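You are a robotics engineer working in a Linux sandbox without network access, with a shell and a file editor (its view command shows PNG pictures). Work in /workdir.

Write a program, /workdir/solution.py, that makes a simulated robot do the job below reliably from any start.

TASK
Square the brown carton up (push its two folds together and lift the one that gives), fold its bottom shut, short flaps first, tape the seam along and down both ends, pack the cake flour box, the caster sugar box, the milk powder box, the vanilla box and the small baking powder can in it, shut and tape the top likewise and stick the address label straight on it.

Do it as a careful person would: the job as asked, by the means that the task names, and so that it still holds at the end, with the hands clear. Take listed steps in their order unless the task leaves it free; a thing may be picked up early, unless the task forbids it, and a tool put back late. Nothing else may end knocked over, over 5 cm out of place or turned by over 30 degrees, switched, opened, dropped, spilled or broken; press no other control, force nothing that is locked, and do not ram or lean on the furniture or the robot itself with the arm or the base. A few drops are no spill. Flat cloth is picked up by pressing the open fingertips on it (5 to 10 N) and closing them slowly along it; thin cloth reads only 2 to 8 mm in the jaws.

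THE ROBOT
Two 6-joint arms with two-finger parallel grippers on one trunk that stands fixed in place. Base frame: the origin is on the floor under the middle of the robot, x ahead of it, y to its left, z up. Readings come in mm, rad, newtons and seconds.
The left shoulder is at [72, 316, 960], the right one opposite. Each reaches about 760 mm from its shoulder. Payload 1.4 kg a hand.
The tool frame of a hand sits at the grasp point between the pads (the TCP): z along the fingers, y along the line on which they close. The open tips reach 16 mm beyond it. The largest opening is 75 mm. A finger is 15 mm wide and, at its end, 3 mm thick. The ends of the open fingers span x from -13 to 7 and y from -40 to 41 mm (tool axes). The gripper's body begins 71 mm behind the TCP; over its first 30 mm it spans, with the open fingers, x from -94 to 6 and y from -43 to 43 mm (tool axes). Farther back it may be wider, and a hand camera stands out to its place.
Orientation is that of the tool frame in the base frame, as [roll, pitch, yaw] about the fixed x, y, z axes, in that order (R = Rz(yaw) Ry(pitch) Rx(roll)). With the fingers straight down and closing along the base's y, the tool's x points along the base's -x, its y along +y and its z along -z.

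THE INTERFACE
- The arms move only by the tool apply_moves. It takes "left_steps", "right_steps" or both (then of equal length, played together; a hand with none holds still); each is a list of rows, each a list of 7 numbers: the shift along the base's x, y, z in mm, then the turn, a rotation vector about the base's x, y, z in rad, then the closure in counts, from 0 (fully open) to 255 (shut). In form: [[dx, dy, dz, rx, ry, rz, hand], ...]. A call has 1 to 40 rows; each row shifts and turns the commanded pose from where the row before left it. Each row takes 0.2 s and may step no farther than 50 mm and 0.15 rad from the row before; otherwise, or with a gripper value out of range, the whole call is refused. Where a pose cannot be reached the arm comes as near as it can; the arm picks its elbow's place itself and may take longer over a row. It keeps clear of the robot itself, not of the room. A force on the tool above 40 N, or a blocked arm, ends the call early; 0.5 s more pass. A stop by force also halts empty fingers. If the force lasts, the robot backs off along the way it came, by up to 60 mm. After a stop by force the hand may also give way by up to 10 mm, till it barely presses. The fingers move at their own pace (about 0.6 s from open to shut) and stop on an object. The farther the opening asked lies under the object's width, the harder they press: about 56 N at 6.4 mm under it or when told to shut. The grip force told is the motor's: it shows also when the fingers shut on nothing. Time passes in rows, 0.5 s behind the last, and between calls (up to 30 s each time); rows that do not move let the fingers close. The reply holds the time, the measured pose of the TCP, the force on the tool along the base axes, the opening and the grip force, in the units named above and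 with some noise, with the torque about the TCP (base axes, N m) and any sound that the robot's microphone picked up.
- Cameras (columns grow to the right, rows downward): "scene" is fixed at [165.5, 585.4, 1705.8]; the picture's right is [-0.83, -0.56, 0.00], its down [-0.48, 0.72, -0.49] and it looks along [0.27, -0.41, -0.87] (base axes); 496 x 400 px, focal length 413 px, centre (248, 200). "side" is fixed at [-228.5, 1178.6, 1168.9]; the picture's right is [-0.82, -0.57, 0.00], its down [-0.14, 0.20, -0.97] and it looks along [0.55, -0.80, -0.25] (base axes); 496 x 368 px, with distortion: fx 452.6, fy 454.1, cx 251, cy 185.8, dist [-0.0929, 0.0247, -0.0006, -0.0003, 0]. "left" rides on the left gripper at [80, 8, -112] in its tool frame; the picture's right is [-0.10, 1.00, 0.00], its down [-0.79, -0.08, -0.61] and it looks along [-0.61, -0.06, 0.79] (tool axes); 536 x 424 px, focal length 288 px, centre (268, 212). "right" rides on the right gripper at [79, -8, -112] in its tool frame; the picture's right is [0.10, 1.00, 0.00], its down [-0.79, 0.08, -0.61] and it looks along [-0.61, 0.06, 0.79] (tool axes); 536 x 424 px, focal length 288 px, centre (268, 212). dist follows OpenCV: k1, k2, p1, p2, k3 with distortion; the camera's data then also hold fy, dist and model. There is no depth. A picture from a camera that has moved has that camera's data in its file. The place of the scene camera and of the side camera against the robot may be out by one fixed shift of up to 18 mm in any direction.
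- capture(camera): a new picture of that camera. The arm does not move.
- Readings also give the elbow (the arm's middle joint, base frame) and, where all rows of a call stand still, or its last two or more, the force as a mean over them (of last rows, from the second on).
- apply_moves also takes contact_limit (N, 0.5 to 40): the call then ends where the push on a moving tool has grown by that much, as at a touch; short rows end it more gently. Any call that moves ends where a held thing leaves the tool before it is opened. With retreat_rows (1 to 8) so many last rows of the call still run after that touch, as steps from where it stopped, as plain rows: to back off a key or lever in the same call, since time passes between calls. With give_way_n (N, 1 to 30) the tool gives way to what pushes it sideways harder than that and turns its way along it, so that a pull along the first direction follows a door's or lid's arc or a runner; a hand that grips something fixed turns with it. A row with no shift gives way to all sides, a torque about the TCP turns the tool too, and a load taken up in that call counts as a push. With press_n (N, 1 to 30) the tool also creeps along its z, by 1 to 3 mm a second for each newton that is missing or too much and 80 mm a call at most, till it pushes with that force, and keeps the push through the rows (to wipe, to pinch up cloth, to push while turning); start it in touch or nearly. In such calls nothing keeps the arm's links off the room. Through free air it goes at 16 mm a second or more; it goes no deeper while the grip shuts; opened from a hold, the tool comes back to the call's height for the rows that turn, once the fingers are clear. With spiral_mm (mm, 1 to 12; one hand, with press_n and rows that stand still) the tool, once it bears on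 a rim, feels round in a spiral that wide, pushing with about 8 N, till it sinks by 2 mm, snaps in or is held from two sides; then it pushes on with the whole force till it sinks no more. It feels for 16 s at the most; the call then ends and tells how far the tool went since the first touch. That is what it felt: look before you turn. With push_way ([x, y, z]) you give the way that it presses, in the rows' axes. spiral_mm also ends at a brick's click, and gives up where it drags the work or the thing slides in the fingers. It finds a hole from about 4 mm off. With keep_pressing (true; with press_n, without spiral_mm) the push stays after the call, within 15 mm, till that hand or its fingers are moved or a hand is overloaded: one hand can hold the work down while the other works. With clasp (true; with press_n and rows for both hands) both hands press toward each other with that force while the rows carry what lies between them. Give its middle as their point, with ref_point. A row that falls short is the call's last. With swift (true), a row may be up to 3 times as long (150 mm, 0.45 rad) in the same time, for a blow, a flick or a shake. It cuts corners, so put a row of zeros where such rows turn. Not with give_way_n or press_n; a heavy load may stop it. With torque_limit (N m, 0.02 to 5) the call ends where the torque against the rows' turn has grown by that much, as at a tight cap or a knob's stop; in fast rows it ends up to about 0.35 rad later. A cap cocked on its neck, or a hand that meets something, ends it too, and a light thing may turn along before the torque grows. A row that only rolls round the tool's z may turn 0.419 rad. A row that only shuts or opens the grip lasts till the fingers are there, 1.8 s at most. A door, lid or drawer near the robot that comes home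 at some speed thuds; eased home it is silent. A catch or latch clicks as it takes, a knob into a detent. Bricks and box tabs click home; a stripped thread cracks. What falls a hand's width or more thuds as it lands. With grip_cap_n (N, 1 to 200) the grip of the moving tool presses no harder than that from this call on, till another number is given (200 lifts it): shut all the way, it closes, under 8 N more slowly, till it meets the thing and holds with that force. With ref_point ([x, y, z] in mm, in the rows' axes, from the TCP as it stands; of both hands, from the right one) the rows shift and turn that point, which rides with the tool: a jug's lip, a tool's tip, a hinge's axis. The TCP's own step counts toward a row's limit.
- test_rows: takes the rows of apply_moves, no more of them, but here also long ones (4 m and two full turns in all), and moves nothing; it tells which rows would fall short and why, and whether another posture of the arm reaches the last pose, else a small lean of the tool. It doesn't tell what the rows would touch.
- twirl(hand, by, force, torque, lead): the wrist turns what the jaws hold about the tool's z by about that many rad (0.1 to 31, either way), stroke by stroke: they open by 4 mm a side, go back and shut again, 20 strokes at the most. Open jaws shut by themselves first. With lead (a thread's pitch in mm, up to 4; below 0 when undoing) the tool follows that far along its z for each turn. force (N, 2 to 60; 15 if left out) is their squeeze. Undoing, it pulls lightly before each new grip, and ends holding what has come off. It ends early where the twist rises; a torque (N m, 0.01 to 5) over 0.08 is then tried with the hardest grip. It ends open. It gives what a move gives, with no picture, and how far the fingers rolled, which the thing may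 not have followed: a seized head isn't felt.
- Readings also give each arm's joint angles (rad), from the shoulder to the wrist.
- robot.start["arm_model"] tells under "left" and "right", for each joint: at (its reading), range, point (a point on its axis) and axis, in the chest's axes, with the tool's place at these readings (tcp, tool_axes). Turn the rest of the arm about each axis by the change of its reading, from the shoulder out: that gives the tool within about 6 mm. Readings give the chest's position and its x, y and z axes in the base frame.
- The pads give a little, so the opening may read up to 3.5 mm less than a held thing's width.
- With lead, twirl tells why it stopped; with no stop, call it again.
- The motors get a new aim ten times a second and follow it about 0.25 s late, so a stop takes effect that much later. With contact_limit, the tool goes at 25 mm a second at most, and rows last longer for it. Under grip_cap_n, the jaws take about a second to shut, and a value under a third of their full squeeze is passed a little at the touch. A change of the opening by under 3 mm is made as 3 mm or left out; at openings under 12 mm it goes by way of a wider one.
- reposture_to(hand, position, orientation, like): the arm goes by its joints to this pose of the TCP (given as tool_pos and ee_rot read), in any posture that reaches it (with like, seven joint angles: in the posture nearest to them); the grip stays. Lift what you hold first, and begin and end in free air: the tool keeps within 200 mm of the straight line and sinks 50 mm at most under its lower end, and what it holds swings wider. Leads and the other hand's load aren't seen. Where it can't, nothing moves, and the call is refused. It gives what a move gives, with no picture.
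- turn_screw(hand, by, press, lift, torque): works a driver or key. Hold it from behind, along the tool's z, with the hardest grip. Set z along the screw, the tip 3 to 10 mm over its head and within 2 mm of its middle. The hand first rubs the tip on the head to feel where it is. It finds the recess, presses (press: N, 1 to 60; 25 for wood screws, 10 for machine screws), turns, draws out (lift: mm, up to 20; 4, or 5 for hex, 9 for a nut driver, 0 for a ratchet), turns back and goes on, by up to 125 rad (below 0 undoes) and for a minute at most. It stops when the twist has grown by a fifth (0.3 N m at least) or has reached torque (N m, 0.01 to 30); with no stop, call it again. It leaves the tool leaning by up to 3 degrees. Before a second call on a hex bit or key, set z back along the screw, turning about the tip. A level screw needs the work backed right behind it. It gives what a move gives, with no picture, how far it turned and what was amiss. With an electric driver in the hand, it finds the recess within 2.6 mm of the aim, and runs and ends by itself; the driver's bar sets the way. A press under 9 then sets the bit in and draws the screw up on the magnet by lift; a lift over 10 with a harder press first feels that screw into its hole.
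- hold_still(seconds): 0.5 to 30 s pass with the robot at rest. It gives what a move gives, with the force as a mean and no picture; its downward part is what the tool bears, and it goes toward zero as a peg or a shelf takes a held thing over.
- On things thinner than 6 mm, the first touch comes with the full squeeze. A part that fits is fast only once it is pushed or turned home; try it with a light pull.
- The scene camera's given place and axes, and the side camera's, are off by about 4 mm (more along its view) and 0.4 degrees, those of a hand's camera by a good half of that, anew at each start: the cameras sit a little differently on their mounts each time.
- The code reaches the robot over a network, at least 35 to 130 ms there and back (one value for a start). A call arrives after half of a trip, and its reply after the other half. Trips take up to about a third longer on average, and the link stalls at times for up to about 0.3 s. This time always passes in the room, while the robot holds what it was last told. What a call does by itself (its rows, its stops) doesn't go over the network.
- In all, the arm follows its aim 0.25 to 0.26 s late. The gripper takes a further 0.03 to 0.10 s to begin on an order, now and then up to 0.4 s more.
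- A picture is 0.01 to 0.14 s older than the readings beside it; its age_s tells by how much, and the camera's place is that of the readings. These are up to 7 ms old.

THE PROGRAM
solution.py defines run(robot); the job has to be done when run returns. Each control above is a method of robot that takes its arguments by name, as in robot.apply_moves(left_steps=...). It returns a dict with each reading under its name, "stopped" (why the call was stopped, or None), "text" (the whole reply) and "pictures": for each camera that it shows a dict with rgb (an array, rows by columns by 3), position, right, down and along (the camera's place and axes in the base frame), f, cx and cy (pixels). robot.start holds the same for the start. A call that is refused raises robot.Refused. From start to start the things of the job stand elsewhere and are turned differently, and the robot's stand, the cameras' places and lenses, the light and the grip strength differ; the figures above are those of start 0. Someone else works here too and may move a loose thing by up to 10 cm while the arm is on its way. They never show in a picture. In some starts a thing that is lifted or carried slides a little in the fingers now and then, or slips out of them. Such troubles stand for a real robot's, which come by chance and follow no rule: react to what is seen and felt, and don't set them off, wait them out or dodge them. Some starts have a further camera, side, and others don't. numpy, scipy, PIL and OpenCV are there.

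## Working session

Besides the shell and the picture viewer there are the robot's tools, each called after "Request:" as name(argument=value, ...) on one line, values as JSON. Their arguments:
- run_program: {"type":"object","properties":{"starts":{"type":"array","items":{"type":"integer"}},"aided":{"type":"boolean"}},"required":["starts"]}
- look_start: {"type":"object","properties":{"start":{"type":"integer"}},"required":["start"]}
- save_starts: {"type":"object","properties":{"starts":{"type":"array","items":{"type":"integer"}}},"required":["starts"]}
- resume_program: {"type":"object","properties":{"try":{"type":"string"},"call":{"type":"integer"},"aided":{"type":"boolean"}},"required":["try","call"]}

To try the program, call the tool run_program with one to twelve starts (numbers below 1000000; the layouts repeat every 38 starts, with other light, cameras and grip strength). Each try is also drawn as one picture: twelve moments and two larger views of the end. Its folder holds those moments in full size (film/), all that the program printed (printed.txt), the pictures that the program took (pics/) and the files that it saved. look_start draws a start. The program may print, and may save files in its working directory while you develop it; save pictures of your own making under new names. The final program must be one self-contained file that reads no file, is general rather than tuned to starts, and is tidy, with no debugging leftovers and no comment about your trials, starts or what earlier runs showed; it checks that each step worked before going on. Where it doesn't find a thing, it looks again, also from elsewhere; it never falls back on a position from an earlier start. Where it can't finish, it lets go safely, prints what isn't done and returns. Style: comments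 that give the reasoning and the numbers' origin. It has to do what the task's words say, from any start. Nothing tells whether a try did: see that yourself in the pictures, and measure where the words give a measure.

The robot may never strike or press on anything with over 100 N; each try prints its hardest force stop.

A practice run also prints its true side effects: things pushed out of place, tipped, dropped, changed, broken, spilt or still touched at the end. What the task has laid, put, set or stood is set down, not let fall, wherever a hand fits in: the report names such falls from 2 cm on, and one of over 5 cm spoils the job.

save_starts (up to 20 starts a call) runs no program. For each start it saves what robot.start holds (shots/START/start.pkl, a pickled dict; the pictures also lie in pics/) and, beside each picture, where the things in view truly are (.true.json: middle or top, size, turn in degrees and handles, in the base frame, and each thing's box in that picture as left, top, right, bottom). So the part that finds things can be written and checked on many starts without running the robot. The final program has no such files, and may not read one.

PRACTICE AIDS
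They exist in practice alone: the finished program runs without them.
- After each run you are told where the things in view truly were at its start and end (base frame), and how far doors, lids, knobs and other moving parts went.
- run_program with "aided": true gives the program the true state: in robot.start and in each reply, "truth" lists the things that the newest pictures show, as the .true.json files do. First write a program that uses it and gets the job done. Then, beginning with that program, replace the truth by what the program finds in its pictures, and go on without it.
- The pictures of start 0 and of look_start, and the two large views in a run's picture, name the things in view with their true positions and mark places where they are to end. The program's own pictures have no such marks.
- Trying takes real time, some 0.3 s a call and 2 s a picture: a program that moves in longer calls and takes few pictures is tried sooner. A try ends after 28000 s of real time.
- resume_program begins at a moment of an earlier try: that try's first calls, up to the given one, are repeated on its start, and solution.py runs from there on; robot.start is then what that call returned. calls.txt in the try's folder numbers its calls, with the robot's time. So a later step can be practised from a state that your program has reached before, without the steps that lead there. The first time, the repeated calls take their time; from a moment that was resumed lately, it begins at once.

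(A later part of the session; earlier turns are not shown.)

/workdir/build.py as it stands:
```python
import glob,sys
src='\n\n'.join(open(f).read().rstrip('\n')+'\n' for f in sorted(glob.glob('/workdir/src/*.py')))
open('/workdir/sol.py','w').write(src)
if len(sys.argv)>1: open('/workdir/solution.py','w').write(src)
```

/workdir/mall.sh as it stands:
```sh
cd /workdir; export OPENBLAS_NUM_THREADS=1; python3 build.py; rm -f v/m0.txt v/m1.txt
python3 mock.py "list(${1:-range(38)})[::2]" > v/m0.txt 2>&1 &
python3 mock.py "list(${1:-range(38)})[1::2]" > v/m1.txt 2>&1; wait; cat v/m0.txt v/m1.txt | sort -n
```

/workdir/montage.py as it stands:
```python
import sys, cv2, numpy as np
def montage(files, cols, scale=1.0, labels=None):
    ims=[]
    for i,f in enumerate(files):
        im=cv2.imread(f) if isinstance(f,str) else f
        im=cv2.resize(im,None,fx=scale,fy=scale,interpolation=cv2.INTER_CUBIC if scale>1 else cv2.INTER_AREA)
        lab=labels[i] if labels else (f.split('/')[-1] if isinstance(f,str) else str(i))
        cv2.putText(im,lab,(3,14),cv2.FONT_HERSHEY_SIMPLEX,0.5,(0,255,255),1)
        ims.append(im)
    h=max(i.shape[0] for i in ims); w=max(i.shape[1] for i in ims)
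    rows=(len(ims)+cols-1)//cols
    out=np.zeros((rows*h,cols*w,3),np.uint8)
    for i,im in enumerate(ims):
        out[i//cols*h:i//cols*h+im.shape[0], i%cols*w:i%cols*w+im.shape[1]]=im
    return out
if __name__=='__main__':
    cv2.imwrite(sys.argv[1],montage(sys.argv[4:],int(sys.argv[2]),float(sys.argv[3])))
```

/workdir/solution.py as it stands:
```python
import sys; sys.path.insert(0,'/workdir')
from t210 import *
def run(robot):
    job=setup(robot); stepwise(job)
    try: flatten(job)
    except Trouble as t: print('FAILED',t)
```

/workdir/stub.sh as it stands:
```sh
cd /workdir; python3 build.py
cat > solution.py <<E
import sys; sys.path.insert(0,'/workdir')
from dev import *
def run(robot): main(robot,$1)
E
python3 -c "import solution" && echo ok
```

```bash
cd /workdir && cat v/m0.txt v/m1.txt | sort -n > old/mall_before.txt; wc -l old/mall_before.txt; (bash mall.sh > v/mall.txt 2>&1 &) ; for s in 200 202 204 206 208 210 212 214 216 218; do echo "== $s"; cat runs/088_start$s/printed.txt | sed 's/While trying to //' | cut -c1-110; done; ls runs | grep rep_
```

```text
28 old/mall_before.txt
== 200
tape the seam's other half: the carton is not where it was.
== 202
fold a long flap: the carton is not where it was.
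lay the label on: the address label is not where it was.
== 204
pack the cake flour box: the cake flour box is not where it was.
fold a long flap: the carton is not where it was.
fold a long flap: the carton is not where it was.
fold a long flap: the carton is not where it was.
fold a long flap: the carton is not where it was.
Stopped: could not fold a long flap. Not done: folding the top shut, taping the top, sticking the label on, pu
== 206
tape the seam's other half: the tape does not take on the end wall.
pack the cake flour box: the cake flour box is not where it was.
pack the cake flour box: stopped in row 5 (left hand): the held thing left the tool; the commanded pose is now
pack the milk powder box: the milk powder box is not where it was.
pack the vanilla box: the vanilla box is not where it was.
pack the vanilla box: the fingers missed it.
pack the vanilla box: the vanilla box is not where it was.
pack the vanilla box: the fingers missed it.
Stopped: could not pack the vanilla box. Not done: packing, folding the top shut, taping the top, sticking the
== 208
fold a long flap: the carton is not where it was.
fold a long flap: the carton is not where it was.
pack the baking powder can: the baking powder can is not where it was.
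pack the baking powder can: the baking powder can is not where it was.
== 210
tape the seam's other half: the tape gun is not where it was.
fold a long flap: the carton is not where it was.
fold a long flap: the carton is not where it was.
fold a long flap: the carton is not where it was.
tape the seam: the tape does not take on the end wall.
tape the seam: the tape does not take on the end wall.
tape the seam: the tape does not take on the end wall.
tape the seam: the tape does not take on the end wall.
tape the seam: the tape does not take on the end wall.
Stopped: could not tape the seam. Not done: taping the top, sticking the label on, putting the tape gun back.
== 212
fold a long flap: the carton is not where it was.
fold a long flap: the carton is not where it was.
bend a short flap: the flap did not keep its crease.
fold a long flap: the carton is not where it was.
turn the carton round: the carton is not where it was.
== 214
turn the carton over: the carton did not tip over.
bend a short flap: the flap did not keep its crease.
fold a long flap: the carton is not where it was.
press the label down: the carton is not where it was.
== 216
pack the baking powder can: the baking powder can is not where it was.
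== 218
bend a short flap: the flap did not keep its crease.
rep_start204
rep_start208
rep_start210
rep_start212
```

```bash
cd /workdir && grep -v "pose off" runs/rep_start212/log.txt | cut -c1-130 | sed -n 1,200p | grep -n -B4 -A6 "keep its crease\|END" | head -50; grep -v "pose off" runs/rep_start208/log.txt | cut -c1-130 | tail -22
```

```text
48-#584 pack:35 carton (370,-36,791) az117 sk92 -36,-31,-12,-10 m0.52/2v 1s 
49-#607 pack:35 carton (371,-36,791) az117 sk92 -36,-32,-12,-10 m0.51/2v 1s 
50-== packing 607
51-#620 bend_short_flap:17 carton (366,-26,790) az115 sk93 -4,-24,-10,-10 m0.48/2v 1s 
52:While trying to bend a short flap: the flap did not keep its crease.
53-#629 attempt:9 carton (366,-26,790) az115 sk93 -3,-25,-11,-10 m0.51/4v 5s 
54-#641 bend_short_flap:17 carton (360,-19,789) az113 sk92 46,-24,-10,-12 m0.55/2v 2s 
55-#654 bend_short_flap:17 carton (361,-22,789) az112 sk93 47,45,-7,-12 m0.51/2v 1s 
56-#666 fold_short_flaps:14 carton (361,-21,789) az113 sk93 76,78,-9,-14 m0.55/2v 1s 
57-#678 act:7 carton (367,-61,788) az98 sk93 76,77,-9,-15 m0.55/2v 2s 
58-   c 688 crease:17 [40. 45.]  the carton is not where it was
--
84-#972 press_label:9 label (399,-8,843) az90 m0.62/2v 0s 
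85-== sticking the label on 972
86-#986 release_gun:4 gun (371,-309,777) az1 m0.83/1v 0s 
87-== putting the tape gun back 986
88:END
== finding the things 48
{'leaflet': '(603,-6,742) az1', 'carton': '(327,-25,746) az86 sk2 0,0,0,0', 'board': '(408,-383,742) az2', 'cake flour box': '(295
#67 release_gun:4 gun (517,-347,777) az-67 m0.89/1v 0s 
== readying the tape gun 67
#85 find_lying:1 carton (390,4,743) az89 sk2 0,0,0,0 m0.57/2v 1s 
#122 find_lying:1 carton (408,85,816) az85 sk93 0,0,0,0 m0.49/2v 1s 
== squaring the carton up 122
#140 handle:19 carton (404,65,864) az115 sk75 -0,1,-0,-5 m0.56/2v 2s 
== standing it up 140
#156 handle:19 carton (415,42,863) az116 sk91 -2,1,-0,-6 m0.57/2v 2s 
#169 bend_short_flap:17 carton (415,44,862) az116 sk91 49,1,1,-8 m0.57/2v 2s 
#182 bend_short_flap:17 carton (416,44,862) az115 sk89 50,46,1,-8 m0.52/2v 2s 
#196 fold_short_flaps:14 carton (419,45,861) az117 sk87 85,90,2,-10 m0.54/2v 1s 
   (flipped verdict at 188 to False)
   c 188 fold_short_flaps:9 [48.]  the carton is not where it was
While trying to fold the short flaps: the carton is not where it was.
END End('diverged at /workdir/runs/088_start208/pics/200_right.png, wanted left')
```

```bash
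cd /workdir && awk '$2>1120 && $2<1260 && $4=="capture"' runs/088_start208/calls.txt | tr '\n' ';'; ls runs/088_start208/pics | grep png | sort -n | awk -F_ '$1>640 && $1<740' | tr '\n' ' '; cat pics.py
```

```text
545 1123.8 s capture;549 1133.6 s capture;553 1141.8 s capture;554 1141.9 s capture;557 1150.4 s capture;561 1160.5 s capture;571 1177.4 s capture;580 1192.8 s capture;581 1192.8 s capture;585 1201.7 s capture;586 1201.7 s capture;592 1216.5 s capture;593 1216.6 s capture;597 1224.7 s capture;598 1224.7 s capture;604 1238.2 s capture;605 1238.2 s capture;609 1244.4 s capture;610 1244.5 s capture;643_left.png 644_right.png 648_right.png 649_left.png 655_left.png 656_right.png 660_left.png 661_right.png 668_left.png 669_right.png 673_left.png 674_right.png 680_left.png 681_right.png 685_right.png 690_left.png 704_left.png 705_right.png 709_left.png 720_left.png 721_right.png 725_left.png 733_left.png 734_right.png 737_right.png import sys,cv2,numpy as np,glob
from montage import montage
def show(run,names,cols=4,scale=0.6,f='/workdir/v/a.png'):
    ims=[]
    for n in names:
        for p in sorted(glob.glob(f'/workdir/runs/{run}/pics/{n:03d}_*.png')):
            im=np.ascontiguousarray(cv2.imread(p)[:330][::-1,::-1]); cv2.putText(im,p.split('/')[-1][:-4],(5,22),0,0.8,(0,255,255),2); ims.append(im)
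    cv2.imwrite(f,montage(ims,cols,scale))
if __name__=='__main__': show(sys.argv[1],[int(x) for x in sys.argv[2].split(',')],*(eval(a) for a in sys.argv[3:]))
```

```bash
cd /workdir && ls runs/088_start208/pics | grep png | sort -n | awk -F_ '$1>585 && $1<645' | tr '\n' ' '; python3 pics.py 088_start208 598,602,603,606,610,619,620,629,630,631,635,636,643,644 4 0.6
```

```text
588_left.png 591_left.png 594_left.png 598_left.png 603_left.png 604_right.png 607_left.png 611_left.png 621_left.png 630_left.png 631_right.png 636_left.png 637_right.png 643_left.png 644_right.png 
```

View /workdir/v/a.png

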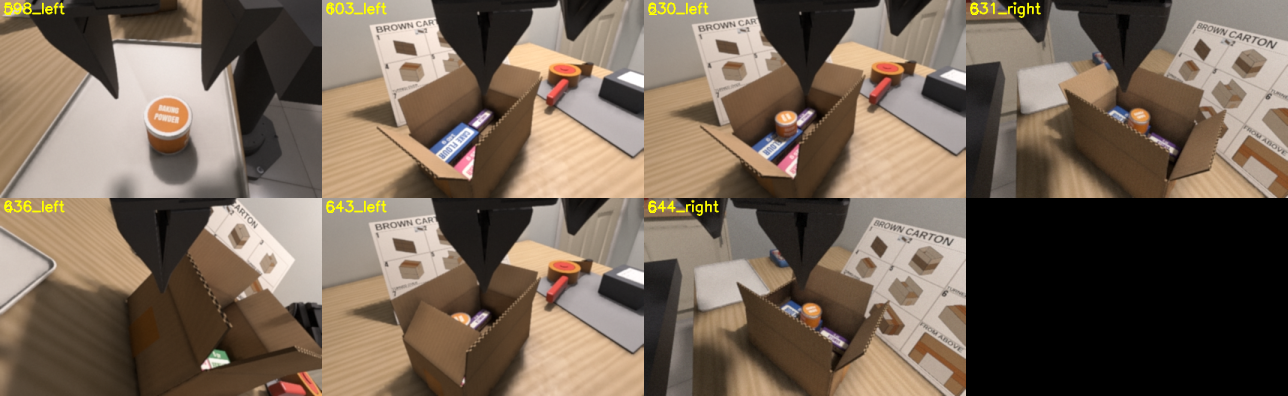

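```bash
cd /workdir && sleep 560; cat v/m0.txt v/m1.txt | sort -n | cut -c1-230; echo; head -10 old/mall_before.txt | cut -c1-230
```

```text
0 e352 from 491,21,80 506,108,80 466,20,110 466,80,120 490,0,110 490,20,75 | low | near SLIDE@ready_for_short_flaps=83 SLIDE@lay_label=0 | 61s
1 e184 from 385,63,102 398,150,81 382,120,120 370,120,120 406,120,110 370,120,80 | low | near powder(14, 20, 14, 22, 180, 0, 20) g6 r47 p=10 vanilla(11, 30, 4, 22, 180, 0, 30) g3 r90 p=10 SLIDE@crease=36 SLIDE@lay_label=0 | 74s
2 e179 from 413,-98,99 399,-11,99 406,-20,105 382,-60,125 418,-100,115 418,-100,75 | low | near SLIDE@crease=53 SLIDE@lay_label=0 | 64s
3 e286 from 451,-23,93 446,114,93 430,40,120 430,60,115 430,60,115 430,60,80 | low crease=4 | near SLIDE@lay_label=0 | 66s
4 e291 from 478,-29,60 522,48,60 418,40,115 418,-20,130 478,-40,110 478,-40,75 | low | near SLIDE@crease=63 SLIDE@lay_label=0 | 82s
5 e288 from 450,55,83 461,142,83 418,80,120 430,60,115 430,60,115 442,60,80 | low crease=4 | near SLIDE@lay_label=0 | 57s
6 e240 from 401,-36,92 391,49,106 406,0,110 406,0,120 454,0,110 454,0,80 | low | near SLIDE@crease=48 SLIDE@lay_label=0 | 66s
7 e232 from 441,61,87 467,158,73 430,60,120 430,60,115 430,60,115 430,60,80 | low crease=4 | near SLIDE@lay_label=0 | 69s
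8 e281 from 500,12,80 515,99,80 454,20,115 418,0,120 454,0,110 454,0,80 | low | near SLIDE@crease=36 SLIDE@lay_label=0 | 56s
9 e280 from 460,58,65 497,138,65 430,60,120 442,60,125 478,40,115 478,40,75 | low | near SLIDE@crease=41 SLIDE@lay_label=0 | 60s
10 e334 from 501,-73,90 522,25,76 454,0,110 430,20,110 430,20,110 478,0,75 | low | near SLIDE@lay_label=0 | 60s
11 e232 from 435,64,107 429,145,114 406,40,115 406,40,115 478,40,115 454,40,80 | low | near SLIDE@crease=72 SLIDE@lay_label=12 | 64s
12 e240 from 455,-48,92 452,5,92 418,-20,105 370,-60,130 454,-100,110 454,-100,70 | low | near SLIDE@crease=93 SLIDE@lay_label=0 | 66s
13 e287 from 502,18,95 494,107,95 442,0,110 442,20,130 478,0,115 478,0,75 | low open_folds=3 | near SLIDE@crease=41 SLIDE@lay_label=0 | 54s
14 e245 from 435,58,62 431,134,83 394,80,120 406,60,120 478,40,115 478,40,75 | low | near SLIDE@crease=74 SLIDE@lay_label=0 | 74s
15 e233 from 397,73,88 400,162,88 394,80,120 394,80,120 478,40,115 454,40,80 | low open_folds=4 | near SLIDE@crease=93 SLIDE@lay_label=12 | 63s
16 e230 from 414,38,77 434,124,77 394,80,120 394,80,120 406,120,110 406,120,80 | low | near SLIDE@crease=41 SLIDE@lay_label=0 | 64s
17 e281 from 501,49,89 421,171,103 430,60,120 442,60,125 478,40,115 466,60,80 | low | near SLIDE@crease=41 SLIDE@lay_label=12 | 62s
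19 e290 from 438,3,79 455,90,79 430,40,120 418,0,120 454,0,110 454,0,80 | low | near SLIDE@crease=36 SLIDE@lay_label=0 | 59s

086/115/889 record:2 address label true 0.71 wrong ['0.49', '0.53']
086/118/161 record:2 carton true 0.62 wrong ['0.34', '0.49']
086/118/631 record:2 carton true 0.57 wrong ['0.38', '0.35']
086/118/652 record:2 carton true 0.56 wrong ['0.41', '0.38']
086/118/722 record:2 carton true 0.57 wrong ['0.34', '0.31']
086/118/976 record:2 address label true 0.68 wrong ['0.48', '0.52']
086/123/550 record:2 baking powder can true 0.44 wrong ['0.28', '0.43', '0.40']
086/123/722 record:2 carton true 0.46 wrong ['0.30', '0.28']
086/123/791 record:2 carton true 0.47 wrong ['0.41', '0.34']
086/123/811 record:2 carton true 0.46 wrong ['0.39', '0.41']
```

```bash
cd /workdir && for i in $(seq 56); do pgrep -f mock.py >/dev/null || break; sleep 10; done; cat v/m0.txt v/m1.txt | sort -n | awk '$1>=18 && $1!=19' | cut -c1-230; bash stub.sh "override=False"; cat solution.py
```

```text
18 e176 from 330,-26,84 384,75,84 406,40,115 406,40,115 442,-40,110 430,-20,80 | low | near SLIDE@crease=87 SLIDE@lay_label=0 | 73s
20 e176 from 402,99,80 417,162,80 418,60,120 406,60,120 430,40,110 406,60,80 | low | near SLIDE@crease=31 SLIDE@lay_label=0 | 65s
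21 e341 from 507,-16,90 507,73,90 466,20,110 466,80,125 478,-20,110 478,-20,75 | low | near SLIDE@ready_for_short_flaps=100 SLIDE@lay_label=0 | 62s
22 e220 from 375,-4,98 415,96,84 370,40,115 370,40,115 394,-60,110 370,-40,80 | low | near SLIDE@crease=102 SLIDE@lay_label=0 | 57s
23 e287 from 450,113,90 450,202,90 418,60,120 430,80,120 466,60,110 466,80,80 | low | near SLIDE@crease=41 SLIDE@lay_label=0 | 56s
24 e228 from 406,1,78 440,51,78 406,20,115 382,-40,125 442,-60,110 442,-60,75 | low | near SLIDE@crease=63 SLIDE@lay_label=0 | 72s
25 e230 from 431,24,65 459,84,72 442,0,110 394,20,115 454,0,110 442,0,80 | low | near SLIDE@crease=63 SLIDE@lay_label=0 | 64s
26 e328 from 480,20,72 552,80,72 454,20,115 466,80,125 478,-20,110 478,-20,75 | low | near SLIDE@ready_for_short_flaps=100 SLIDE@lay_label=0 | 80s
27 e242 from 428,141,63 478,191,77 418,80,120 418,80,120 478,40,115 442,60,80 | low | near SLIDE@crease=72 SLIDE@lay_label=12 | 69s
28 e245 from 425,22,90 425,111,90 418,40,115 406,40,115 478,40,115 478,40,75 | low | near go:r|board=1 SLIDE@crease=72 SLIDE@lay_label=0 | 61s
29 e236 from 394,58,87 484,157,80 442,40,115 430,40,120 478,40,115 478,40,75 | low | near SLIDE@crease=48 SLIDE@lay_label=0 | 62s
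30 e280 from 443,-105,70 474,-22,70 466,-20,120 418,0,120 478,-20,110 478,-20,75 | low | near SLIDE@crease=63 SLIDE@lay_label=0 | 59s
31 e174 from 403,-55,109 411,57,95 394,20,110 382,-20,115 418,-60,110 394,-40,80 | low | near SLIDE@crease=53 SLIDE@lay_label=0 | 59s
32 e278 from 494,5,104 548,91,104 442,0,110 418,40,110 418,40,110 430,40,80 | low | near SLIDE@lay_label=0 | 64s
33 e237 from 393,139,76 408,168,90 394,80,120 394,80,120 442,80,115 418,80,80 | low | near SLIDE@crease=48 SLIDE@lay_label=12 | 70s
34 e334 from 533,100,79 520,163,79 454,40,115 466,120,115 478,40,115 490,60,75 | low | near SLIDE@ready_for_short_flaps=80 SLIDE@lay_label=0 | 69s
35 e213 from 438,-63,91 437,26,91 406,20,115 394,20,115 430,-60,110 418,-60,80 | low | near go:r|board=1 SLIDE@crease=87 SLIDE@lay_label=0 | 56s
37 e339 from 534,61,93 483,154,114 466,20,110 466,120,115 478,40,115 490,40,75 | low | near SLIDE@ready_for_short_flaps=80 SLIDE@lay_label=0 | 67s
ok
import sys; sys.path.insert(0,'/workdir')
from dev import *
def run(robot): main(robot,override=False)
```

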